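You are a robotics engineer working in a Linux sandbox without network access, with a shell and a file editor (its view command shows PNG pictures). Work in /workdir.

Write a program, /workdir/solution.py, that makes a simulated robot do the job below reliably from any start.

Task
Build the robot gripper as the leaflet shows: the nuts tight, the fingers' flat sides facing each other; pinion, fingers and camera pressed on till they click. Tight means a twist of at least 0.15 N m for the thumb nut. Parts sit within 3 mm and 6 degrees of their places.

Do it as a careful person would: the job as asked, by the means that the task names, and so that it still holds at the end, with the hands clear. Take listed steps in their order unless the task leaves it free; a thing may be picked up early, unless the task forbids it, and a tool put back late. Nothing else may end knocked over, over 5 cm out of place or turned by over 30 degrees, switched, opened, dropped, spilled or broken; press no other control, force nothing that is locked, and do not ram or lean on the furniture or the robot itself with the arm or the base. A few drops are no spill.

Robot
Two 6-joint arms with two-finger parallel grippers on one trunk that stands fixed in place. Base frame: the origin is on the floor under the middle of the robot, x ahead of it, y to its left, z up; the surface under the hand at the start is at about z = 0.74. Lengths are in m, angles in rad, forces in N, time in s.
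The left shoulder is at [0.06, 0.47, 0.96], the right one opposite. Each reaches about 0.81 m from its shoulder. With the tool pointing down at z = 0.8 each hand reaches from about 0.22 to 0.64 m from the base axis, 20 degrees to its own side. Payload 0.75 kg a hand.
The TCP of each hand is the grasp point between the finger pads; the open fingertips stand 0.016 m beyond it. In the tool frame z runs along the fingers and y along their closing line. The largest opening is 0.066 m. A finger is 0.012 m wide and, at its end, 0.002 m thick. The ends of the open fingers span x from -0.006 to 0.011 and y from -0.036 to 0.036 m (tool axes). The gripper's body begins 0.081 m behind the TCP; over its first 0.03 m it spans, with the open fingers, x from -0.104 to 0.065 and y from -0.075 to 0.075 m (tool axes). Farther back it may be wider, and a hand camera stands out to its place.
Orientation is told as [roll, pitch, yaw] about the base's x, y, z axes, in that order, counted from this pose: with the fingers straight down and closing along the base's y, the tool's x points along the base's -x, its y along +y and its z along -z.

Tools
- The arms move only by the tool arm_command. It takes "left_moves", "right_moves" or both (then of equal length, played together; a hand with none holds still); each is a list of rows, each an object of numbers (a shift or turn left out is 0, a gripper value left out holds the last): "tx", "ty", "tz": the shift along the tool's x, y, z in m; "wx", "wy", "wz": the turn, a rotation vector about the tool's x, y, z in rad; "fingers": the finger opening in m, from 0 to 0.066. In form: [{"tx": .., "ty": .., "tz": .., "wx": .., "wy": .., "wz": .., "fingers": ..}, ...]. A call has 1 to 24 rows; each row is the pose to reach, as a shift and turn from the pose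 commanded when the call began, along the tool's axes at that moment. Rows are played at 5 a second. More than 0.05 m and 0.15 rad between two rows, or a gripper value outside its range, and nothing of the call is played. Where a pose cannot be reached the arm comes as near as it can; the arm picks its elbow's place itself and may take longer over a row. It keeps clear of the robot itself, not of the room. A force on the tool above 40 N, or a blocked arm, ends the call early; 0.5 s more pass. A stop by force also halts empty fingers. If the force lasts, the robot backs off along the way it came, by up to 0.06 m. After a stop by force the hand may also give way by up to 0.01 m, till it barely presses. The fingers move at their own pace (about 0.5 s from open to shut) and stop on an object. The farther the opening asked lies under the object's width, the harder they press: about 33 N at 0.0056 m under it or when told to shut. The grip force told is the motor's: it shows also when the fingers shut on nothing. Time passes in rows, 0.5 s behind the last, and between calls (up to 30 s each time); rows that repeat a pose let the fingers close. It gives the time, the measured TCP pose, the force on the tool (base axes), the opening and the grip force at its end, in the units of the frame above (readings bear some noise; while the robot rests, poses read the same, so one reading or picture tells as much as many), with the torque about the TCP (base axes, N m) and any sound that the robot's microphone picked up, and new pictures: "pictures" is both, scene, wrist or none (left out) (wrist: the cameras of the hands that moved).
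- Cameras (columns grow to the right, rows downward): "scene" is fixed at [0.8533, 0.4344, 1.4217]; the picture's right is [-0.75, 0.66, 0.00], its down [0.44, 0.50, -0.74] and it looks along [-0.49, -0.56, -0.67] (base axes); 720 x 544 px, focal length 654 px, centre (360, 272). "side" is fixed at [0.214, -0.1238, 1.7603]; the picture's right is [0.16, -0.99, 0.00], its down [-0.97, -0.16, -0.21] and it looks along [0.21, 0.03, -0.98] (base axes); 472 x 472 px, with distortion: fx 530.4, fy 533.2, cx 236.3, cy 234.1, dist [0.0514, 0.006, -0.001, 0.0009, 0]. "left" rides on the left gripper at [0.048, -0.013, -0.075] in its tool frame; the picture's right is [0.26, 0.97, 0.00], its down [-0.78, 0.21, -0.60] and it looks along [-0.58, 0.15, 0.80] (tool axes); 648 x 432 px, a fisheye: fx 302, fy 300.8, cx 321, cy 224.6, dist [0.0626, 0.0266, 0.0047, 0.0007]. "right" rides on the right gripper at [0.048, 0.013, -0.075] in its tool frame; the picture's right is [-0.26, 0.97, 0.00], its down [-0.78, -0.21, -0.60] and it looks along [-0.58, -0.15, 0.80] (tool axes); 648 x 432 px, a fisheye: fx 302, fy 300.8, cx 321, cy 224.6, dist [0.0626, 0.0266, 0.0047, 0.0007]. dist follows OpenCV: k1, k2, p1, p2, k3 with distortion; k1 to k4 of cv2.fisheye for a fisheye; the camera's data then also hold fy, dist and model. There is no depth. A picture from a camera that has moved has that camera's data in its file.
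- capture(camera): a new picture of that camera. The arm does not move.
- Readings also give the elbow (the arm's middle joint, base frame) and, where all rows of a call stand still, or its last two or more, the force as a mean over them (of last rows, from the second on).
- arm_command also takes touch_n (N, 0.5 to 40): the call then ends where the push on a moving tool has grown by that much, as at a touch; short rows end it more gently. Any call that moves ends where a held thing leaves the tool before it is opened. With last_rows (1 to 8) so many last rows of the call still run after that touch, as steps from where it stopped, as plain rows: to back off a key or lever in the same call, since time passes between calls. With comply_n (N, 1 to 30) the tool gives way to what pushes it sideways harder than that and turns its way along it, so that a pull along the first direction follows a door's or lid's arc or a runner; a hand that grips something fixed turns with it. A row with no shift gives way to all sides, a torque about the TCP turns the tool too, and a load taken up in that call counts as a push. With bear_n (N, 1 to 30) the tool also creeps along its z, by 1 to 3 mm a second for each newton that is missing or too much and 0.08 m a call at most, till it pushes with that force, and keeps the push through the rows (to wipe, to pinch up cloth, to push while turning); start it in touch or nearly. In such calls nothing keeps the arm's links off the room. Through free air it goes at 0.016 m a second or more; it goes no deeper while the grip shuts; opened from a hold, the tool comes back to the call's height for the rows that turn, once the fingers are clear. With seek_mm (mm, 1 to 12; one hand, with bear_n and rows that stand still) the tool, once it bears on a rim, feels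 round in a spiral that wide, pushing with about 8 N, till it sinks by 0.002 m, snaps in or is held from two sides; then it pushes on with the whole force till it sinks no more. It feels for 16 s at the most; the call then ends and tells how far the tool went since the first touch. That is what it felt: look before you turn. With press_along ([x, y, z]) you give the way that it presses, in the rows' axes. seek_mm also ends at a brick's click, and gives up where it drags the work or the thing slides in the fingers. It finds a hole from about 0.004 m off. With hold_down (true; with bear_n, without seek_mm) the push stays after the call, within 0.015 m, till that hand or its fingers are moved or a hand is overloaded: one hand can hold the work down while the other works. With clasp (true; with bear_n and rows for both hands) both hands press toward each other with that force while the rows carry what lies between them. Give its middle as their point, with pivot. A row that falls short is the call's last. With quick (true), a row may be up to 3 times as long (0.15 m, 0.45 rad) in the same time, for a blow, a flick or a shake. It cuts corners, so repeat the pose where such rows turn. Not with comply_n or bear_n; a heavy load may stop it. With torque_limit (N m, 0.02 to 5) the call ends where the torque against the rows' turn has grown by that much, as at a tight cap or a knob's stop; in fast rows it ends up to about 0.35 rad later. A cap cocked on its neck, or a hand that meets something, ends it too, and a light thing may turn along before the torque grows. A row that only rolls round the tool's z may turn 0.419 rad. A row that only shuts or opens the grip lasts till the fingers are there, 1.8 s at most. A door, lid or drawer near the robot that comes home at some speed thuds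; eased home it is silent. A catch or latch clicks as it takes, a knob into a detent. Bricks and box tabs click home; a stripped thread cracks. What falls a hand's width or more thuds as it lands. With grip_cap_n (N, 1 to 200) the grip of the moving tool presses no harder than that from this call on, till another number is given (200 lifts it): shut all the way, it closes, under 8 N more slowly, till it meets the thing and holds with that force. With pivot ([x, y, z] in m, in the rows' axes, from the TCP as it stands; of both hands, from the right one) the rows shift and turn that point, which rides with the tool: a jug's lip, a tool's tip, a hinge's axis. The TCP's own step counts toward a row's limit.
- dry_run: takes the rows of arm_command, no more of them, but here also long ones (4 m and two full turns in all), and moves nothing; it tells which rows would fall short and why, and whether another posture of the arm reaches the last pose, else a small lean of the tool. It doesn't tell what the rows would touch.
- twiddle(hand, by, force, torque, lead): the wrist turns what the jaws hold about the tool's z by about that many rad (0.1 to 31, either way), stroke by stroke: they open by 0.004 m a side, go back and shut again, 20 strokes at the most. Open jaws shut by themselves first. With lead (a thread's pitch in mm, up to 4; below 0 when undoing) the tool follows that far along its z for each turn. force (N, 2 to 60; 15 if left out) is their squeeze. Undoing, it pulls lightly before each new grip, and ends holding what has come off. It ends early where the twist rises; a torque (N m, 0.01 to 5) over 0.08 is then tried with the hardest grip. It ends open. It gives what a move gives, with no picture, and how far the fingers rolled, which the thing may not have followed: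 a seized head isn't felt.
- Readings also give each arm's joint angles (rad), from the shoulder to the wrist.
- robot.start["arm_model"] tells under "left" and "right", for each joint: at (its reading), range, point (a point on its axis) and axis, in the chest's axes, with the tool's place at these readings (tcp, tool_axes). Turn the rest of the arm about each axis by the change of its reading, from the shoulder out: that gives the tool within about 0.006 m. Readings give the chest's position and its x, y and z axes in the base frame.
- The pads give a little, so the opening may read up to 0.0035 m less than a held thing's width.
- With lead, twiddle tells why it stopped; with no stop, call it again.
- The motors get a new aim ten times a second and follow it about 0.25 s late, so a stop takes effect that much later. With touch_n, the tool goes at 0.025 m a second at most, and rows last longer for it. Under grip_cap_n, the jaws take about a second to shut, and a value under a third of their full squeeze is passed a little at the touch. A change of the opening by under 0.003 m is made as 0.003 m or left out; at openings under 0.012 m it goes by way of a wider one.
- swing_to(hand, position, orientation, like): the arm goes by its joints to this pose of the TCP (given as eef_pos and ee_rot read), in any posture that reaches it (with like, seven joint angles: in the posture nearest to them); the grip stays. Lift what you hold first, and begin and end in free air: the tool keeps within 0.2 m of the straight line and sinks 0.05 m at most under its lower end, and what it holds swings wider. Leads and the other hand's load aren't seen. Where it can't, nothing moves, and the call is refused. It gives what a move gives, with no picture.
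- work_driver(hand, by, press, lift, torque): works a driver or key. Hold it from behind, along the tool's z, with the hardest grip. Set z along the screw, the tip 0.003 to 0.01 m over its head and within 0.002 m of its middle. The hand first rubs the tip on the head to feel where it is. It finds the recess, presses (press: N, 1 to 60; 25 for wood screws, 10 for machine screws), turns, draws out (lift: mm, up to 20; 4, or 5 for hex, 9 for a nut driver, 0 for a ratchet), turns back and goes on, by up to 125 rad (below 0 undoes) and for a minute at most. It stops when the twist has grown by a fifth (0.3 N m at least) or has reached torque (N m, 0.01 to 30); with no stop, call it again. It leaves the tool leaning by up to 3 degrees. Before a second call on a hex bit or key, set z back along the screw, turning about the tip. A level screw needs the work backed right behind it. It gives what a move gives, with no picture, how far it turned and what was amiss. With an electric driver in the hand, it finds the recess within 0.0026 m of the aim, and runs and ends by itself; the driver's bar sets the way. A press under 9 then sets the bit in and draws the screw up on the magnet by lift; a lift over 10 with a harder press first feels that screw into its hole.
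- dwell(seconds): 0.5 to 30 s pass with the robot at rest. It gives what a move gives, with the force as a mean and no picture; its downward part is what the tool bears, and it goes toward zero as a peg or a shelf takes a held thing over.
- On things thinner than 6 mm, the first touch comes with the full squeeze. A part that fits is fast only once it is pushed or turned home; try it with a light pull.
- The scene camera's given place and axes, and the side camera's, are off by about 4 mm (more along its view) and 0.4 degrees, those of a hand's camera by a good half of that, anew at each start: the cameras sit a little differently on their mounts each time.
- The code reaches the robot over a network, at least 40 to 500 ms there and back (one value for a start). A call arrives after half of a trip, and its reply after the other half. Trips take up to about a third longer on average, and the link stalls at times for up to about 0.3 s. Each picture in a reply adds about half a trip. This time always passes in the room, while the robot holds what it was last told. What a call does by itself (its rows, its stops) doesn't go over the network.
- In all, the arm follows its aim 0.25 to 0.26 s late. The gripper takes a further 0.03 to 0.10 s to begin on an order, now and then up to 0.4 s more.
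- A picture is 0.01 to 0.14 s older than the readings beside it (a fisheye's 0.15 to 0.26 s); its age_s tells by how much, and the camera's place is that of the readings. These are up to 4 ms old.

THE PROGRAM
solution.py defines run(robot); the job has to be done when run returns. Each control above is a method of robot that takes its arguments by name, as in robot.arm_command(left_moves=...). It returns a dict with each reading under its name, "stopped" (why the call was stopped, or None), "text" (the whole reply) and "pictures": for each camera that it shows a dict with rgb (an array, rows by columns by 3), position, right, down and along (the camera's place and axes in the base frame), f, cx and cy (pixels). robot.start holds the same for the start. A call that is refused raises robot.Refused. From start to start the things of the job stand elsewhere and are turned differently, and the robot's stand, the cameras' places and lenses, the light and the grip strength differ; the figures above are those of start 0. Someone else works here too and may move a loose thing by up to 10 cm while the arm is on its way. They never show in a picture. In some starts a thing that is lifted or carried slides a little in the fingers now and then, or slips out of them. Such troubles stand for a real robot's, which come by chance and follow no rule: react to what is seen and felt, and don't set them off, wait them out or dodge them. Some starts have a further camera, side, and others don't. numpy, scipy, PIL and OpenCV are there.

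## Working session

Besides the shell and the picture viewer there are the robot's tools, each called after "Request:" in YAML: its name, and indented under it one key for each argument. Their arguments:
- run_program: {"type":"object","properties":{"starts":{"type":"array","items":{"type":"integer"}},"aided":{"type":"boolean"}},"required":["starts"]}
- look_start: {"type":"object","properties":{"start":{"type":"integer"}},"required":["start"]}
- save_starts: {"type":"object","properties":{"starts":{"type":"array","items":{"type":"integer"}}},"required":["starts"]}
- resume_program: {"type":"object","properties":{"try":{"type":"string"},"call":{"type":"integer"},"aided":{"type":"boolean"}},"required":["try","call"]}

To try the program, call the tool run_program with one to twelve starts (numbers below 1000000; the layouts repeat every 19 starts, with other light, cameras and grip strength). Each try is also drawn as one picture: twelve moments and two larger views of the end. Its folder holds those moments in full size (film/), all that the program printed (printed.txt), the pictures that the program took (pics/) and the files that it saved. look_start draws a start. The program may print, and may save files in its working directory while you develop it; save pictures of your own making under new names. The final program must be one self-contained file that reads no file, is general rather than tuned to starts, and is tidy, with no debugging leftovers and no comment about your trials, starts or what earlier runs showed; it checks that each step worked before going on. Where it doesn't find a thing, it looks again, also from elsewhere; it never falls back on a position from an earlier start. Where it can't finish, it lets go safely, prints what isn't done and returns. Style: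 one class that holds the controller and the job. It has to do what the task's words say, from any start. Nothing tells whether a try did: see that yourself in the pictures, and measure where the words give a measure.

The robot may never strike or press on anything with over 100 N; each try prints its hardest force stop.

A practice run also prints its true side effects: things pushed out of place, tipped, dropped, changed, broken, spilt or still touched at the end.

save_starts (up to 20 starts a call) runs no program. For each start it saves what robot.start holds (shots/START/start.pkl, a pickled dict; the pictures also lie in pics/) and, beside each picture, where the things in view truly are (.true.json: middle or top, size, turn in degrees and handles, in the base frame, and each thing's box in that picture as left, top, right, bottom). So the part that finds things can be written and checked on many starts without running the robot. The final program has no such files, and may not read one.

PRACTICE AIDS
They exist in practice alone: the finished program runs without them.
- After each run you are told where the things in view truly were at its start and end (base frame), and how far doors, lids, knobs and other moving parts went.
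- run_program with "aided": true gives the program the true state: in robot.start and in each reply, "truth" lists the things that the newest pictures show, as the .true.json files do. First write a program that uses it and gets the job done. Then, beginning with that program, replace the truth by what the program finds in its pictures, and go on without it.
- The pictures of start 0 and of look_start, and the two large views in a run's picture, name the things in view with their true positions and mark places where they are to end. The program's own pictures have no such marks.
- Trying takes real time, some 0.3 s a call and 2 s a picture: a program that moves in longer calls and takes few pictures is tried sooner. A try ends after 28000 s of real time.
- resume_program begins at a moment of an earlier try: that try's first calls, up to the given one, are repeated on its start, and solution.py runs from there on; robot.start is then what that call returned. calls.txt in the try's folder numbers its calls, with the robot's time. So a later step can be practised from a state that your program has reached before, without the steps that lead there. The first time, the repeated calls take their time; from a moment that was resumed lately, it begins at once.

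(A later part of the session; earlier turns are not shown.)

```bash
cd /workdir; cat src/c_arm.py src/d_kit.py
```

```text
from b_vision import *


# ---------------------------------------------------------------- the arm

UPPER_ARM, FOREARM, HAND = 0.30594, 0.3, 0.1998
FLANGE = np.array([[0, 0, 1], [0, 1, 0], [-1, 0, 0]], float)
DOWN = np.diag([-1.0, 1.0, -1.0])
WIDEST = 0.066
PADS = np.array([2.5, 0, 12]) * MM
ARM_SAG, HAND_SAG = np.array([[0, 0.04, 0.032, 0, 0, 0], [0, 0.002, 0, 0.008, 0.0065, 0]])
FRICTION, LOAD_FRICTION = np.array([[0.0024, 0, 0.007, 0.003, 0.0033, 0.0027], [0, 0.029, 0, 0, 0, 0]])
STIFFNESS = np.array([50, 265, 227, 78, 40, 10.0])


def spins(axis, angles):
    """Rotation matrices about a coordinate axis for an array of angles."""
    i, j = (axis + 1) % 3, (axis + 2) % 3
    R = np.zeros(np.shape(angles) + (3, 3))
    R[..., axis, axis] = 1
    R[..., i, i] = R[..., j, j] = np.cos(angles)
    R[..., j, i] = np.sin(angles)
    R[..., i, j] = -R[..., j, i]
    return R


def forward(shoulder, q):
    """Tool poses for joint angles (..., 6)."""
    upper = spins(2, q[..., 0]) @ spins(1, q[..., 1])
    fore = upper @ spins(1, q[..., 2])
    hand = fore @ spins(0, q[..., 3]) @ spins(1, q[..., 4]) @ spins(0, q[..., 5])
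    M = np.zeros(q.shape[:-1] + (4, 4))
    M[..., :3, :3] = hand @ FLANGE
    M[..., :3, 3] = shoulder + UPPER_ARM * upper[..., 0] + FOREARM * fore[..., 0] + HAND * hand[..., 0]
    M[..., 3, 3] = 1
    return M


def backward(shoulder, M):
    """Joint angles for tool poses (..., 4, 4); beyond its reach the arm comes out straight."""
    w = M[..., :3, 3] - HAND * M[..., :3, 2] - shoulder
    d = np.linalg.norm(w, axis=-1)
    waist = np.arctan2(w[..., 1], w[..., 0])
    elbow = np.arccos(np.clip((d * d - UPPER_ARM ** 2 - FOREARM ** 2) / (2 * UPPER_ARM * FOREARM), -1, 1))
    lift = -np.arcsin(w[..., 2] / d) - np.arctan2(FOREARM * np.sin(elbow), UPPER_ARM + FOREARM * np.cos(elbow))
    W = spins(1, -lift - elbow) @ spins(2, -waist) @ M[..., :3, :3] @ FLANGE.T
    return np.stack([waist, lift, elbow, np.arctan2(W[..., 1, 0], -W[..., 2, 0]),
                     np.arccos(np.clip(W[..., 0, 0], -1, 1)), np.arctan2(W[..., 0, 1], W[..., 0, 2])], -1)


def jacobian(shoulder, q, point):
    """Shift of a point that rides with the tool, and the tool's turn, per radian of each joint."""
    M = forward(shoulder, q + np.vstack([np.zeros(6), 1e-6 * np.eye(6)]))
    D = (M[1:] @ inverse(M[0]) - np.eye(4)) * 1e6
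    return np.vstack([(D @ np.r_[point, 1])[:, :3].T, D[:, 2, 1], D[:, 0, 2], D[:, 1, 0]])


def leads(arm, q):
    """How far the commands have to lead the joints in a posture: against the arm's weight, and against friction."""
    J = jacobian(arm.shoulder, q, move(forward(arm.shoulder, q), (0, 0, -HAND)))
    hand = np.cross(J[3:].T, forward(arm.shoulder, q)[:3, 2])[:, 2]
    return ARM_SAG * J[2] + HAND_SAG * hand, FRICTION + LOAD_FRICTION * np.abs(J[2] + 0.1 * hand)


def strain(arm, q):
    """A cost of postures that grows toward the arm's limits and is infinite beyond them."""
    elbow, bend, rolls = q[..., 2], q[..., 4], np.abs(q - arm.zero)[..., [3, 5]]
    allowed = ((elbow > 0.3) & (elbow < 2.6) & (bend > 0.2) & (bend < 2.0) & (rolls[..., 0] < 2.0)
               & (rolls[..., 1] < 2.92) & (np.abs(q[..., 0]) < 1.6))
    cost = (np.maximum(0, 0.7 - elbow) * 2.5) ** 2 + (np.maximum(0, 0.6 - bend) * 2.5) ** 2
    return np.where(allowed, cost + np.maximum(0, rolls[..., 1] - 2.5) ** 2, np.inf)


def read_pose(reply, name):
    return pose(Rotation.from_euler('xyz', reply[name + '_ee_rot']).as_matrix() @ DOWN, reply[name + '_eef_pos'])


JAW = make_shape([(outline(-21, 20, 5.4, 24, -38), outline(-1.7, 7.8, 0, 2, 16.3)),
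                  (outline(-26, 28, 6.6, 27, -47), outline(-21, 21.5, 5.4, 26, -38)),
                  (outline(-29, 26, 7.5, 28, -60), outline(-26, 28, 6.6, 27, -47)),
                  block(-30, 20, 7.5, 28, -81, -60)], step=2)
PALM = make_shape([block(-32, 32, -75, 75, -130, -81), block(30, 65, -35, 35, -130, -78),
                   (outline(-112, -30, -26, 26, -130), outline(-104, -30, -26, 26, -92))], step=8)
JAW_EDGES = (np.array([[(-2.05, 0.11, 16.6), (-23.08, 5.89, -42.53)], [(-1.23, -0.04, 17.3), (5.06, 0.12, 17.64)],
                       [(7.77, 2.14, 18.47), (16.78, 19.98, -24.94)], [(2.03, 2.06, -0.98), (8.7, 5.53, -35.36)],
                       [(8.68, 6.01, -40.6), (14.56, 7.1, -47.03)], [(-5.43, 7.29, -54.61), (12.2, 7.73, -54.46)],
                       [(0.2, 2.4, -4.48), (-15.78, 6.73, -49.56)]]) + (0.15, 0, -1.15)) * MM


def jaw_poses(opening):
    return [pose(np.diag([1.0, s, 1.0]), [0, s * opening / 2, 0]) for s in (1, -1)]


def fit_mount(views, told):
    """The hand camera's pose in the tool's axes, from the edges of the open fingers in its pictures."""
    along = np.linspace(0, 1, 14)[:, None, None]
    line = (JAW_EDGES[:, 0] * (1 - along) + JAW_EDGES[:, 1] * along).transpose(1, 0, 2).reshape(-1, 3)
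    way = np.repeat(unit(JAW_EDGES[:, 1] - JAW_EDGES[:, 0]), 14, 0)
    points = np.vstack([move(N, line) for N in jaw_poses(WIDEST)])
    tangents = np.vstack([way @ N[:3, :3].T for N in jaw_poses(WIDEST)])
    edge, prior = np.arange(len(points)) // 14, np.diag(1 / np.repeat([0.003, 0.003], 3) ** 2)
    best = None
    for guess in itertools.product((0, 0.004, -0.004), repeat=3):
        x = np.r_[guess, 0, 0, 0]
        for sigma in (10, 7, 5, 4, 3, 2, 1.5, 1, 1):
            back = inverse(told @ twist(x))
            P, known, pull, support = move(back, points), prior.copy(), -prior @ x, 0
            for view in views:
                px, normal, gain = edge_lines(view, P, tangents @ back[:3, :3].T)
                offset, weight = edge_offsets(view, px, normal, edge, sigma)
                weight = (weight ** (4 if sigma > 3 else 1)) * in_picture(view, P)[1] / (1 + (offset / (0.6 * sigma)) ** 2)
                J = -np.hstack([gain, np.cross(P, gain)])
                known += J.T @ (J * weight[:, None]) / len(views)
                pull += J.T @ (weight * offset) / len(views)
                support += weight.mean() / len(views)
            x = x + np.linalg.solve(known, pull)
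        if best is None or support > best.support:
            best = Rec(pose=told @ twist(x), known=known, support=support)
    return best
from c_arm import *


# ---------------------------------------------------------------- the kit

MAT_TOP, MAT_THICKNESS = 0.75, 0.01
MAT_LOW, MAT_HIGH, LEAFLET_FOOT = np.array([-0.185, -0.36]), np.array([0.115, 0.36]), 0.145
WORK_LOW, WORK_HIGH = np.array([-0.21, -0.46]), np.array([LEAFLET_FOOT, 0.46])
RAIL_TOP = 0.012
STUDS = [(x, y) for x in (22.5, -22.5) for y in (62, -62)]
X, Y = np.eye(3)[:2]
REGRIP = 1.5
PITCH, NUT_RUN, NUT_GRIP, NUT_OPENING, STROKE_STEP, TIGHT = 0.001, 0.0062, 0.011, 0.031, 0.13, 0.26


def base_shape():
    solids = [block(-30, 30, -74, 74, 0, 6, 4), block(-62, -29, -16, 16, 0, 6)]
    solids += frame((-15.4, 15.4, -36.9, 14.9), (-12.4, 12.4, -33.9, 11.9), 6, 18)
    solids += frame((-57.1, -40.8, -10.2, 10.2), (-53.2, -44.7, -6.25, 6.25), 6, 20)
    solids += [rod(x, y, 6, 6, 42) for x, y in STUDS]
    red = make_shape(solids, step=1.5)
    for x, y in STUDS:
        a, b = np.sign([x, y])
        solids += [rod(x, y, 2.9, 42, 67.4), rod(x, y, 2.9, 67.4, 68.4, 2),
                   block(*sorted([a * 30.4, a * 38.4]), *sorted([b * 56.4, b * 74.4]), 0, 8),
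                   block(*sorted([a * 12.4, a * 38.4]), *sorted([b * 74.4, b * 82.4]), 0, 8)]
    return make_shape(solids, step=1.5), red


def fixture_shapes():
    """What is fixed on the mat: two rails and a socket that stand up, two plates and a label that lie flat."""
    return (make_shape([block(30, 106, y - 4, y + 4, 0, 12) for y in (180, 260)], step=3),
            make_shape([block(-24, -6, 309, 331, 0, 14)], step=3),
            make_shape([block(-127, -111, y - 11, y + 11, 0, 1) for y in (-152, -262)] + [block(-180, -162, -67, 67, 0, 0.5)], step=5))


def part_shapes():
    rim = outline(-30, 30, -74, 74, 0, 4)
    ends = [np.vstack([rim[:10], [[-30, 52, 0], [30, 52, 0]]]), np.vstack([rim[10:], [[30, -52, 0], [-30, -52, 0]]])]
    track = [block(-30, 30, -74, 74, 0, 4, 4), block(17.3, 30, -53, 53, 4, 15), block(-30, -17.3, -53, 53, 4, 15),
             block(-9, 9, -53, 53, 4, 8)] + [(e + [0, 0, 4], e + [0, 0, 15]) for e in ends]
    track_holes = [(circle(x, y, z, 3.4), s) for x, y in STUDS for z, s in ((15, 1), (0, -1))]
    return {
        'servo': make_shape([block(-11.9, 11.9, -22.4, 22.4, 0, 33.9, 1), rod(0, 11, 4, 33.9, 45), rod(0, 11, 2.9, 45, 50.6)],
                            [(circle(x, y, 34.2, 1.5, 12), 1) for x in (9, -9) for y in (19.5, -19.5)]),
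        'track': make_shape(track, track_holes + [(circle(0, 0, 8, 5.3), 1), (circle(0, 0, 0, 5.3), -1)], 1.5),
        'pinion': make_shape([rod(0, 0, 10.35, 0, 6.6), rod(0, 0, 6.35, 6.6, 15.8)], [(circle(0, 0, 0, 3.15), -1)]),
        'rack': make_shape([block(9.3, 17, 0, 62, 0, 10), block(-8, 9.3, 0, 20, 4, 10), block(-8, 8, 0, 20, 10, 18),
                            block(-3.8, 3.8, 5.2, 14.8, 18, 29)]),
        'keeper': make_shape([block(-7.5, 7.5, -74, 74, 0, 4, 3.5)],
                             [(circle(0, y, z, 3.4), s) for y in (62, -62) for z, s in ((4, 1), (0, -1))], 1.5),
        'nut': make_shape([rod(0, 0, 10.7, 4, 16), rod(0, 0, 6.5, 0, 4)],
                          [(circle(0, 0, 16, 3.1), 1), (circle(0, 0, 0, 3.1), -1)]),
        'finger': make_shape([block(-8, 8, -9, 9, 0, 11.8), (outline(-8, 8, -9, 9, 11.8), outline(-8, 8, -9, -0.1, 48)),
                              block(-5.45, 5.45, -6.9, -2.1, 48, 64.8)], [(outline(-4, 4, -5, 5, 0), -1)]),
        'pad': make_shape([block(-8.8, 8.8, -5.8, 5.8, 0.1, 21.8)]),
        'camera': make_shape([block(-10.75, 10.75, -12.8, 12.8, 11.5, 34.3, 1.2), block(-4, 4, -6, 6, 0, 11.5),
                              rod(0, 0, 6.9, 34.3, 42.9)], [(circle(0, 0, 42.9, 4.6), 1)]),
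    }


def all_round(height, width, cost):
    return [((0, 0, height), rot_z(a) @ X, width, cost) for a in np.arange(12) * np.pi / 12]


def make_kit():
    """Each kind of part: its colour, its count, the turns that leave it alike, and its holds (point, line, width, cost)."""
    half, full = [np.eye(3), rot_z(np.pi)], [rot_z(a) for a in np.arange(24) * np.pi / 12]
    kinds = [
        Rec(name='servo', colour='black', count=1, alike=half[:1],
            holds=[((0, y, 23), X, 24, abs(y) / 40) for y in (-10, 0, 10)] + [((0, 0, 23), Y, 45, 0.1)]),
        Rec(name='track', colour='white', count=1, alike=half,
            holds=[((0, y, 8), X, 60, (y / 40) ** 2) for y in (-40, -20, 0, 20, 40)]),
        Rec(name='pinion', colour='orange', count=1, alike=full, holds=all_round(13, 13, 0) + all_round(5.5, 20, 0.5)),
        Rec(name='rack', colour='blue', count=2, alike=half[:1],
            holds=[((0, 10, 13), Y, 20, 0), ((0, 10, 16), X, 16, 0.3), ((0, 10, 24), X, 7.6, 0.5), ((0, 10, 24), Y, 9.6, 0.5)]),
        Rec(name='keeper', colour='white', count=2, alike=half + [rot_x(np.pi), rot_y(np.pi)],
            holds=[((0, y, z), X, 15, (y / 40) ** 2 + c) for y in (-48, -15, 0, 15, 48) for z, c in ((3.5, 0), (0.5, 0), (5, 0.3), (-1, 0.3))]),
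        Rec(name='nut', colour='yellow', count=4, alike=full, holds=all_round(10, 21.5, 0)),
        Rec(name='finger', colour='red', count=2, alike=half[:1],
            holds=[((0, -3, z), X, 16, abs(z - 25) / 50) for z in (15, 25, 35)]),
        Rec(name='pad', colour='black', count=2, alike=half, holds=[((0, 0, 11), X, 18, 0), ((0, 0, 11), Y, 12, 0.2)]),
        Rec(name='camera', colour='grey', count=1, alike=half, holds=[((0, 0, 22), Y, 26, 0), ((0, 0, 22), X, 22, 0)]),
    ]
    shapes, solid = part_shapes(), {'pinion': make_shape([rod(0, 0, 9, 0, 2), rod(0, 0, 6, 2, 16)])}
    for kind in kinds:
        kind.shape = shapes[kind.name]
        kind.round = len(kind.alike) == len(full)
        looks = kind.alike + [rot_x(np.pi), rot_y(np.pi)] * (kind.name == 'pad')
        kind.alike, kind.looks_alike = (np.array([pose(R, kind.shape.middle - R @ kind.shape.middle) for R in turns])
                                        for turns in (kind.alike, looks))
        kind.rests = distinct(kind, resting_ups(solid.get(kind.name, kind.shape)), 0.1)
        kind.stands = kind.rests[:1] + [up for up in kind.rests[1:] if steadiness(kind.shape, up) > 0.2 or kind.round and abs(up[2]) < 0.3]
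        kind.upright = 3 if kind.name == 'nut' else 1.5
        kind.dip, kind.drop = (2.5 * MM, 3 * MM) if kind.name == 'keeper' else (0, 0)
        kind.clicks = kind.name in ('pinion', 'finger', 'camera')
        kind.forces = (14, 21, 27, 32, 36, 36) if kind.clicks else {'keeper': (), 'pad': (12, 22)}.get(kind.name, (10,))
        kind.leans = distinct(kind, spread_directions(110), 0.22)
        kind.edge_count = mean_edge_count(kind.shape)
        kind.grips = None
    return {kind.name: kind for kind in kinds}


def mean_edge_count(shape):
    """How many edge points a picture of a shape shows on average."""
    counts = []
    for way in spread_directions(12):
        f1, f2 = shape.n1 @ way, shape.n2 @ way
        facing = np.where(shape.kind == 1, f1 * f2 < 0, np.maximum(f1, f2) > 0.03)
        counts.append((~blocked(shape, shape.middle + way, shape.points[facing])).sum())
    return np.mean(counts)


def spread_directions(n):
    z, a = 1 - (2 * np.arange(n) + 1) / n, np.arange(n) * np.pi * (3 - np.sqrt(5))
    return np.stack([np.sqrt(1 - z * z) * np.cos(a), np.sqrt(1 - z * z) * np.sin(a), z], -1)


def centre_of(shape):
    cloud = np.stack(np.meshgrid(*np.linspace(shape.low, shape.high, 25)[1::2].T), -1).reshape(-1, 3)
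    return cloud[depth_in(shape, cloud) > 0].mean(0)


def resting_ups(shape):
    """The directions, in a shape's axes, that point up when it rests on a level surface."""
    centre = centre_of(shape)
    faces = np.unique(ConvexHull(shape.corners).equations.round(6), axis=0)
    heights = -(faces[:, :3] @ centre + faces[:, 3])
    feet = centre + faces[:, :3] * heights[:, None]
    stable = (feet @ faces[:, :3].T + faces[:, 3]).max(1) < 1e-6
    return -faces[stable, :3][np.argsort(faces[stable, 2])]


def steadiness(shape, up):
    """The tangent of the tilt that topples a shape from a rest."""
    corners = shape.corners @ turn_onto(up, UP).T
    centre = turn_onto(up, UP) @ centre_of(shape)
    feet = corners[corners[:, 2] < corners[:, 2].min() + 0.05 * MM, :2]
    if len(feet) < 3:
        return 0
    sides = ConvexHull(feet, qhull_options='QJ').equations
    return -(sides[:, :2] @ centre[:2] + sides[:, 2]).max() / (centre[2] - corners[:, 2].min())


def distinct(kind, ups, angle):
    kept = []
    for up in ups:
        if all((kind.alike[:, :3, :3] @ up @ other).max() < np.cos(angle) for other in kept):
            kept.append(up)
    return kept


def turn_onto(a, b):
    """The shortest rotation that takes direction a to direction b."""
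    axis = np.cross(a, b)
    if np.linalg.norm(axis) < 1e-6:
        return np.eye(3) if a @ b > 0 else turn(np.pi * unit(np.cross(a, X if abs(a[0]) < 0.9 else Y)))
    return turn(unit(axis) * np.arctan2(np.linalg.norm(axis), a @ b))


def laid(shape, R, xy, floor):
    """The pose of a shape turned by R, with its middle over xy, that just touches a floor."""
    return pose(R, np.r_[xy - (R @ shape.middle)[:2], floor - (shape.corners @ R[2]).min()])


def postures(kind, ups, steps):
    """Rotations that bring each of these directions up, at so many headings; of alike ones only one."""
    out = []
    for up in ups:
        same = int((kind.alike[:, :3, :3] @ up @ up > 0.9999).sum())
        out += [rot_z(2 * np.pi * i / steps) @ turn_onto(up, UP) for i in range(max(1, steps // same))]
    return out


def distance_between(a, A, b, B, reach=0.02):
    """The distance between two shapes at poses A and B (negative inside each other), counted up to a reach."""
    least = reach
    if np.linalg.norm(move(A, a.middle) - move(B, b.middle)) < a.radius + b.radius + reach:
        D = inverse(A) @ B
        for shape, points in ((a, move(D, b.points)), (b, move(inverse(D), a.points))):
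            points = points[((points > shape.low - least) & (points < shape.high + least)).all(1)]
            if len(points):
                least = min(least, -depth_in(shape, points).max())
    return least


def grips_of(kind):
    """All ways to hold a part: the tool's pose in the part's axes, the part's width there, and a cost."""
    if kind.grips is None:
        found = []
        for point, line, width, cost in kind.holds:
            point, width = np.array(point) * MM, width * MM
            for sign, a in itertools.product((1, -1), np.radians(np.arange(0, 360, 7.5))):
                z = turn(line * a) @ -UP
                R = np.stack([np.cross(sign * line, z), sign * line, z], 1)
                found.append((pose(R, point - R @ PADS), width, cost))
        if not kind.round:
            found = [g for g in found if distance_between(PALM, g[0], kind.shape, np.eye(4)) > 3 * MM and all(
                distance_between(JAW, g[0] @ N, kind.shape, np.eye(4), 0.002) > 0.3 * MM for N in jaw_poses(g[1] + 2 * MM))]
        kind.grips = Rec(poses=np.array([g[0] for g in found]), widths=np.array([g[1] for g in found]),
                         costs=np.array([g[2] for g in found]))
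    return kind.grips


def unlike(kind, A, B):
    """The angle between two poses of a part, short of the turns that leave its outline alike."""
    traces = np.einsum('ij,nji->n', A[:3, :3].T @ B[:3, :3], kind.looks_alike[:, :3, :3])
    return float(np.arccos(np.clip((traces.max() - 1) / 2, -1, 1)))


def steps_of_leaflet():
    """The leaflet's steps: the kind of part, its pose in the base's axes, how deep it goes on (mm), and its slider.

    A slider is a rack with its finger and pad; it is free to move along the track."""
    half = rot_z(np.pi)
    steps = [('servo', None, (0, -11, 6), 12, 0), ('track', None, (0, 0, 42), 26.4, 0), ('pinion', None, (0, 0, 51), 5.6, 0),
             ('rack', None, (0, -42, 46), 11, -1), ('rack', half, (0, 42, 46), 11, 1),
             ('keeper', None, (22.5, 0, 57), 11.4, 0), ('keeper', None, (-22.5, 0, 57), 11.4, 0)]
    steps += [('nut', None, (x, y, 61), 7.4, 0) for x, y in STUDS]
    steps += [('finger', half, (0, -32, 65), 10, -1), ('finger', None, (0, 32, 65), 10, 1),
              ('pad', None, (0, -27.5, 113.2), 16.3, -1), ('pad', None, (0, 27.5, 113.2), 16.3, 1),
              ('camera', None, (-49, 0, 8.5), 11.5, 0)]
    return [Rec(name=name, place=pose(R, np.array(p) * MM), depth=depth * MM, slider=slider, part=None, done=False)
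            for name, R, p, depth, slider in steps]
```

```bash
cd /workdir; cat src/e_core.py
```

```text
from d_kit import *


class Trouble(Exception):
    """A step did not work out and has to be taken again."""


class Core:

    def __init__(self, robot):
        self.robot = robot
        self.kit = make_kit()
        self.base_shape, self.base_red = base_shape()
        self.fixtures = fixture_shapes()
        self.base = None
        self.parts = []
        self.sounds = ''
        self.decoys = []
        self.rng = np.random.default_rng(0)
        self.steps = steps_of_leaflet()
        start, self.arms = robot.start, []
        for name, side in (('right', -1), ('left', 1)):
            read = read_pose(start, name)
            self.arms.append(Rec(
                name=name, side=side, aim=read, anchored=False, zero=np.zeros(6), load=None, parked=False, gain=np.ones(3, np.float32),
                shoulder=np.add(start['chest position'], start['arm_model'][name]['point'][1]),
                mount=inverse(read) @ place_of(start['pictures'][name]), lens=lens_of(start['pictures'][name]),
                picture_size=np.shape(start['pictures'][name]['rgb'])[:2]))
        self.take_readings(start)

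    # ------------------------------------------------------------ moving

    def take_readings(self, reply):
        self.reply = reply
        for arm in self.arms:
            arm.read = read_pose(reply, arm.name)
            arm.q = backward(arm.shoulder, arm.read) + arm.zero
            arm.tool = forward(arm.shoulder, arm.q)
            arm.opening = reply[arm.name + '_opening']
            arm.force = np.array(reply[arm.name + '_ft_force'])

    def anchor(self, arm):
        """Tell the arm to rest where it is; after that its commanded pose is known exactly."""
        aim = forward(arm.shoulder, arm.q - arm.zero + leads(arm, arm.q)[0])
        angles = Rotation.from_matrix(aim[:3, :3] @ DOWN.T).as_euler('xyz')
        try:
            self.take_readings(self.robot.swing_to(hand=arm.name, position=aim[:3, 3].tolist(), orientation=angles.tolist(),
                                                   like=self.reply[arm.name + '_joint angles']))
            arm.anchored = not self.reply['stopped']
        except self.robot.Refused:
            arm.anchored = False
        arm.aim = aim if arm.anchored else arm.read
        self.note('anchor', arm)

    def lag(self, arm):
        """How far each joint's command lies ahead of the joint."""
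        return backward(arm.shoulder, arm.aim) + arm.zero - arm.q

    def send(self, arm, aims, fingers=None, **options):
        """Command these joint angles, one a row; gives the reason if the robot stopped short."""
        aims = np.array(aims) - arm.zero
        aims[:, 2] = np.maximum(aims[:, 2], 0.15)
        poses = [arm.aim]
        for M in forward(arm.shoulder, aims):
            last, step = poses[-1], twist_of(inverse(poses[-1]) @ M)
            n = int(max(np.linalg.norm(step[:3]) / 0.048, np.linalg.norm(step[3:]) / 0.145)) + 1
            poses += [last @ twist(step * i / n) for i in range(1, n)] + [M]
        for first in range(1, len(poses), 24):
            back, chunk = inverse(arm.aim), poses[first:first + 24]
            rows = [dict(zip(('tx', 'ty', 'tz', 'wx', 'wy', 'wz'), map(float, twist_of(back @ M)))) for M in chunk]
            if fingers is not None:
                rows[0]['fingers'] = float(np.clip(fingers, 0, WIDEST))
            last_chunk = first + 24 >= len(poses)
            wanted = {key: value for key, value in options.items() if last_chunk or key != 'pictures'}
            self.take_readings(self.robot.arm_command(**{arm.name + '_moves': rows}, **wanted))
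            self.sounds += self.reply['text']
            arm.aim = chunk[-1]
            stopped = self.reply['stopped'] or ('a row fell short' if 'short by' in self.reply['text'] else None)
            if stopped:
                self.anchor(arm)
            if arm.load and arm.opening < 0.3 * arm.load.width:
                self.lose_load(arm)
            if stopped:
                return stopped
        return None

    def lose_load(self, arm):
        name, arm.load = arm.load.kind.name, None
        raise Trouble(f'the {name} slipped out of the fingers')

    def drive(self, arm, aims, **options):
        """Command joint angles on a move that should run to its end."""
        stopped = self.send(arm, aims, **options)
        if stopped:
            raise Trouble(f'the {arm.name} arm was stopped: {stopped}')

    def aims_along(self, arm, path, rest=0):
        """The commands that take the joints through a path, leading each by what friction and sag hold it back."""
        q, (sag, friction), aims = arm.q, leads(arm, arm.q), []
        drag = np.clip(self.lag(arm) - sag, -friction, friction)
        for goal in path:
            sag, friction = leads(arm, goal)
            drag = drag + (friction * np.sign(goal - q) - drag) * np.minimum(1, np.abs(goal - q) / 0.002)
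            aims.append(goal + sag + drag)
            q = goal
        return aims + aims[-1:] * rest

    def follow(self, arm, path, rest=0, **options):
        self.drive(arm, self.aims_along(arm, path, rest), **options)

    def relax(self, arm, **options):
        """Take all push off the hand."""
        self.drive(arm, [arm.q + leads(arm, arm.q)[0]] * 2, **options)

    def straight(self, arm, start, goal, pace):
        """Joint angles along a straight line of the tool, at most pace metres apart."""
        way, spin = goal[:3, 3] - start[:3, 3], turn_vector(goal[:3, :3] @ start[:3, :3].T)
        n = max(2, int(max(np.linalg.norm(way), np.linalg.norm(spin) * 0.2) / pace) + 1)
        poses = [pose(turn(spin * s) @ start[:3, :3], start[:3, 3] + way * s) for s in np.arange(1, n + 1) / n]
        return list(backward(arm.shoulder, np.array(poses)))

    def glide(self, arm, goal, pace=0.008, **options):
        self.follow(arm, self.straight(arm, arm.tool, goal, pace), **options)

    def work_fingers(self, arm, opening, **options):
        """Open or shut the fingers while the arm stays as it is commanded."""
        self.drive(arm, [arm.q + self.lag(arm)], fingers=opening, **options)

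    def raised(self, arm, tool, height):
        """A tool pose lifted by a height, and drawn in as far as the arm's reach asks."""
        wrist = tool[:3, 3] - HAND * tool[:3, 2] - arm.shoulder
        reach = max(np.linalg.norm(wrist), 0.598)
        out = min(np.hypot(*wrist[:2]), np.sqrt(reach ** 2 - (wrist[2] + height) ** 2))
        return shift(np.r_[unit(wrist[:2]) * out - wrist[:2], height]) @ tool

    def sweep(self, arm, a, b):
        """Joint angles on a gently starting and ending move between two postures."""
        share = np.linspace(0, 1, 41)
        poses = forward(arm.shoulder, a + (b - a) * share[:, None])
        steps = [max(np.linalg.norm(B[:3, 3] - A[:3, 3]) / 0.04, angle_of(A[:3, :3].T @ B[:3, :3]) / 0.135)
                 for A, B in zip(poses, poses[1:])]
        length = np.r_[0, np.cumsum(steps) + 1e-9 * np.arange(1, 41)]
        n = int(length[-1]) + 3
        paces = np.minimum(1, 0.4 * np.minimum(np.arange(1, n + 1), np.arange(n, 0, -1)))
        return [a + (b - a) * s for s in np.interp(np.cumsum(paces) / paces.sum() * length[-1], length, share)]

    def travel(self, arm, goal, fingers=None, rest=0, **options):
        """Bring the tool to a pose by the lowest way that clears everything."""
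        if not arm.parked:
            self.make_room(arm)
        if not arm.anchored:
            self.anchor(arm)
        things, opening = self.obstacles(), arm.opening if fingers is None else fingers
        ends = [self.clearance(arm, M, opening, things) for M in (arm.tool, goal)]
        for height in (0, 0.015, 0.03, 0.05, 0.07, 0.1, 0.13, 0.17):
            level = min(arm.tool[2, 3], goal[2, 3]) + height
            above = [self.raised(arm, M, max(level - M[2, 3], min(height, 0.03) * (gap < 0.012)))
                     for M, gap in zip((arm.tool, goal), ends)]
            middle = self.sweep(arm, *backward(arm.shoulder, np.array(above)))
            checked = np.vstack([middle, (np.array(middle[1:]) + middle[:-1]) / 2])
            if all(self.clearance(arm, M, opening, things) > 0.011 for M in forward(arm.shoulder, checked)):
                break
        rise, sink = [self.straight(arm, A, B, 0.02) if abs(A[2, 3] - B[2, 3]) > MM else []
                      for A, B in ((arm.tool, above[0]), (above[1], goal))]
        self.follow(arm, rise + middle + sink, rest, fingers=fingers, **options)

    def make_room(self, arm):
        """Park the other arm at its own side."""
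        for other in self.arms:
            if other is not arm and not other.parked:
                self.park(other)

    def park(self, arm):
        arm.parked = True
        self.travel(arm, pose(DOWN, arm.shoulder + (0.26, -0.04 * arm.side, 0.02)))

    def use(self, arm):
        self.make_room(arm)
        arm.parked = False
        return arm

    # ------------------------------------------------------------ what is in the way

    def obstacles(self, without=None):
        things = [(part.kind.shape, part.pose) for part in self.parts if part is not without]
        return things + [(shape, self.base) for shape in (self.base_shape, *self.fixtures[:2]) if self.base is not None]

    def floor_under(self, points):
        """The height of the mat, or beside it of the table, under points."""
        if self.base is None:
            return np.full(np.shape(points)[:-1], MAT_TOP)
        local = (np.asarray(points)[..., :2] - self.base[:2, 3]) @ self.base[:2, :2]
        on_mat = ((local > MAT_LOW) & (local < MAT_HIGH)).all(-1)
        return self.base[2, 3] - MAT_THICKNESS * ~on_mat

    def room_above_table(self, points):
        """How far points stay from the table and from the leaflets that lean behind the mat."""
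        room = points[..., 2] - self.floor_under(points)
        if self.base is not None:
            local = move(inverse(self.base), points)
            room = np.minimum(room, (LEAFLET_FOOT - local[..., 0]) * 0.94 + (local[..., 2] + MAT_THICKNESS) * 0.34)
        return room.min(-1)

    def clearance(self, arm, tool, opening, things, loaded=True, dip=0):
        """The least distance of the hand, and of what it holds, from the table and from these things."""
        bodies = [(JAW, tool @ N) for N in jaw_poses(opening)] + [(PALM, tool)]
        if loaded and arm.load:
            bodies.append((arm.load.kind.shape, tool @ arm.load.hold))
        least = min(0.02, *(self.room_above_table(move(M, shape.corners)) + dip for shape, M in bodies))
        for (a, A), (b, B) in itertools.product(bodies, things):
            least = min(least, distance_between(a, A, b, B, max(least, MM)))
        return least

    # ------------------------------------------------------------ looking

    def hand_view(self, arm, picture=None):
        """The hand camera's picture, with its true place, its colours balanced and the fingers masked."""
        view = make_view(picture or self.reply['pictures'][arm.name])
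        view.arm, view.read, view.opening = arm, arm.read, arm.opening
        self.settle_view(view)
        self.balance(view, arm.gain)
        arm.gain = view.gain
        return view

    def settle_view(self, view):
        arm = view.arm
        view.tool = forward(arm.shoulder, backward(arm.shoulder, view.read) + arm.zero)
        view.camera = view.tool @ arm.mount
        view.covers = [(JAW, inverse(arm.mount) @ N, 0.7 * MM) for N in jaw_poses(view.opening)]

    def balance(self, view, fallback):
        """Scale the colours so that the mat has its usual one."""
        view.gain = fallback
        if self.base is not None:
            grid = np.stack([*np.meshgrid(*np.linspace(MAT_LOW, MAT_HIGH, 50).T), np.zeros((50, 50))], -1)
            rgb, free = self.pixels_at(view, move(self.base, grid))
            rgb = rgb[free & (rgb.min(-1) > 50) & (rgb[..., 2] > 1.03 * rgb[..., 0]) & (rgb[..., 2] < 2 * rgb[..., 0])]
            if len(rgb) > 30:
                view.gain = MAT_COLOUR / np.median(rgb, axis=0)

    def pixels_at(self, view, grid):
        """The picture's colours at a grid of points, and which of them are in sight."""
        points = move(inverse(view.camera), grid)
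        px, free = in_picture(view, points)
        for shape, N, margin in view.covers:
            back = inverse(N)
            free[free] = ~blocked(shape, back[:3, 3], move(back, points[free]), -2 * margin)
        return sample(view.image, px), free

    def look_from(self, arm, tool, **options):
        self.travel(self.use(arm), tool, rest=1, pictures='wrist', **options)
        return self.hand_view(arm)

    def look_again(self, arm):
        self.work_fingers(arm, None, pictures='wrist')
        return self.hand_view(arm)

    def viewpoints(self, arm, target, distance, ray, leans=(0, 0.2, 0.4, 0.6), sways=(0,)):
        """Reachable tool poses whose camera sees a target along a ray of the tool's axes, with their costs."""
        out = unit((target - arm.shoulder) * (1, 1, 0))
        poses, costs = [], []
        for lean, sway, yaw in itertools.product(leans, sways, np.arange(24) * np.pi / 12):
            R = turn(np.cross(out, UP) * lean + out * sway) @ rot_z(yaw) @ DOWN
            poses.append(pose(R, target - R @ (unit(ray) * distance + arm.mount[:3, 3])))
            costs.append(lean ** 2 + sway ** 2 + 4 * max(0, (R @ unit(ray))[2] + 0.75))
        q = backward(arm.shoulder, np.array(poses))
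        costs = costs + strain(arm, q) + 0.1 * np.abs(q - arm.q)[:, 5]
        return [(costs[i], poses[i]) for i in np.argsort(costs) if np.isfinite(costs[i])]

    def is_roomy(self, arm, tool, gap=0.015):
        return self.clearance(arm, tool, WIDEST, self.obstacles()) > gap

    # ------------------------------------------------------------ the base and the arms' true geometry

    def red_spots(self, view):
        """Places on the table, largest first, where a picture shows enough red to be the base."""
        xs, ys = np.arange(0.2, 0.66, 0.002), np.arange(-0.45, 0.45, 0.002)
        grid = np.stack([*np.meshgrid(xs, ys), np.full((len(ys), len(xs)), MAT_TOP + 0.008)], -1)
        rgb, free = self.pixels_at(view, grid)
        mask = cv2.morphologyEx(((likeness(rgb, 'red') > 0.5) & free).astype(np.uint8), cv2.MORPH_OPEN, np.ones((3, 3)))
        count, _, stats, middles = cv2.connectedComponentsWithStats(mask)
        spots = [(stats[i, 4], np.array([xs[0] + 0.002 * middles[i, 0], ys[0] + 0.002 * middles[i, 1], MAT_TOP]))
                 for i in range(1, count) if stats[i, 4] > 700]
        return [spot for _, spot in sorted(spots, key=lambda item: -item[0])]

    def base_candidates(self):
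        """Where the base may be: by the fixed cameras first, then by the hands' from several places."""
        for arm in self.arms:
            self.park(arm)
        for camera in ('scene', 'side'):
            if camera in self.robot.start['pictures']:
                yield from self.red_spots(make_view(self.robot.capture(camera=camera)['pictures'][camera]))[:2]
        for arm, y in itertools.product(self.arms, (0.1, 0.25)):
            yield from self.red_spots(self.look_from(arm, pose(DOWN, (0.42, y * arm.side, 0.95))))[:2]

    def sight_base(self, view, guess, slack):
        """The base's pose as one picture shows it, searched within some slack of a guess."""
        starts = [guess]
        if slack:
            half = 1.15 * self.base_red.radius
            patch = make_patch(view, view.camera, move(guess, self.base_red.middle), half + slack, int(80 * (1 + slack / half)))
            turns = [guess @ pose(rot_z(a)) for a in np.linspace(-7, 7, 13) * slack]
            starts = [shift(way) @ M for _, M, way in match_outlines(patch, 'red', self.base_red, turns, 80)[:2]]
        sights, spread, fits = [(view, view.camera)], np.repeat([0.003 + slack / 3, 0.01 + slack * 2], 3), []
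        for M in starts:
            if slack:
                M = fit([(self.base_red, np.eye(4))], M, sights, spread, (10, 8, 6, 6, 4, 3), 'red').pose
            fits.append(fit([(self.base_shape, np.eye(4))], M, sights, spread, (3, 2, 2, 1.5, 1, 1)))
        return max(fits, key=lambda found: found.support)

    def calibrate(self):
        """Find the base, and from views of it the zeros of both arms' joints and the places of their cameras."""
        sightings = []
        for spot in self.base_candidates():
            self.base = shift(spot)
            arms = sorted(self.arms, key=lambda arm: np.linalg.norm(arm.shoulder - spot))
            if all(self.calibrate_arm(arm, sightings) for arm in arms):
                return
            self.base, sightings = None, []
        raise Trouble('the base was not found')

    def calibrate_arm(self, arm, sightings):
        views, taken = [], []
        for attempt in range(11):
            first = not any(s.arm is arm for s in sightings)
            target = move(self.base, (-0.008, 0, 0.015))
            choices = self.viewpoints(arm, target, 0.26 if first else 0.21, (-0.2, 0, 1), sways=(0, -0.35, 0.35))
            for i, (cost, M) in enumerate(choices):
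                novelty = min([np.abs(backward(arm.shoulder, M) - q)[3:] @ (1, 1, 0.6) for q in taken], default=0)
                choices[i] = (cost - 2 * min(novelty, 1.0), M)
            tool = next(M for _, M in sorted(choices, key=lambda item: item[0])
                        if self.is_roomy(arm, M, 0.019) and M[2, 3] > MAT_TOP + 0.11)
            views.append(self.look_from(arm, tool, fingers=WIDEST))
            taken.append(arm.q)
            if attempt in (0, 2, 5):
                arm.by_fingers = fit_mount(views, inverse(arm.read) @ place_of(self.reply['pictures'][arm.name]))
                arm.mount = arm.by_fingers.pose
                self.settle_view(views[-1])
            found = self.sight_base(views[-1], self.base, 0.06 if first else 0.015)
            self.note('base', views[-1], found)
            if found.support > 0.35 and found.count > 400:
                sightings.append(Rec(arm=arm, q=arm.q - arm.zero, base=inverse(views[-1].camera) @ found.pose))
                self.solve_geometry(sightings)
            elif attempt >= 2 and first:
                return False
            if sum(s.arm is arm for s in sightings) >= 7:
                break
        return True

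    def solve_geometry(self, sightings):
        arms = [arm for arm in self.arms if any(s.arm is arm for s in sightings)]
        origin = self.base[:2, 3].copy()

        def unpack(x):
            base = pose(rot_z(x[3]), np.r_[origin + x[:2], MAT_TOP + x[2]])
            return base, [(arm, x[4 + 12 * k:10 + 12 * k], x[10 + 12 * k:16 + 12 * k]) for k, arm in enumerate(arms)]

        def misfit(x):
            base, unknowns = unpack(x)
            errors = [x[:4] / (0.02, 0.02, 0.001, 0.05)]
            for arm, zero, mount in unknowns:
                own = [s for s in sightings if s.arm is arm]
                D = inverse(base) @ forward(arm.shoulder, np.array([s.q for s in own]) + zero) @ (
                    arm.by_fingers.pose @ twist(mount)) @ np.array([s.base for s in own])
                errors += [D[:, :3, 3].ravel() / 0.0004, Rotation.from_matrix(D[:, :3, :3]).as_rotvec().ravel() / 0.002,
                           zero / (0.02, 0.01, 0.01, 0.05, 0.05, 0.05), np.linalg.cholesky(arm.by_fingers.known).T @ mount]
            return np.concatenate(errors)

        x = np.concatenate([np.zeros(4)] + [np.r_[arm.zero, np.zeros(6)] for arm in arms])
        x = least_squares(misfit, least_squares(misfit, x, x_scale=0.01).x, loss='soft_l1', f_scale=2, x_scale=0.01).x
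        self.base, unknowns = unpack(x)
        for arm, zero, mount in unknowns:
            arm.zero, arm.mount = zero, arm.by_fingers.pose @ twist(mount)
        self.take_readings(self.reply)
        self.note('geometry', x, misfit(x))

    def note(self, *what):
        pass
```

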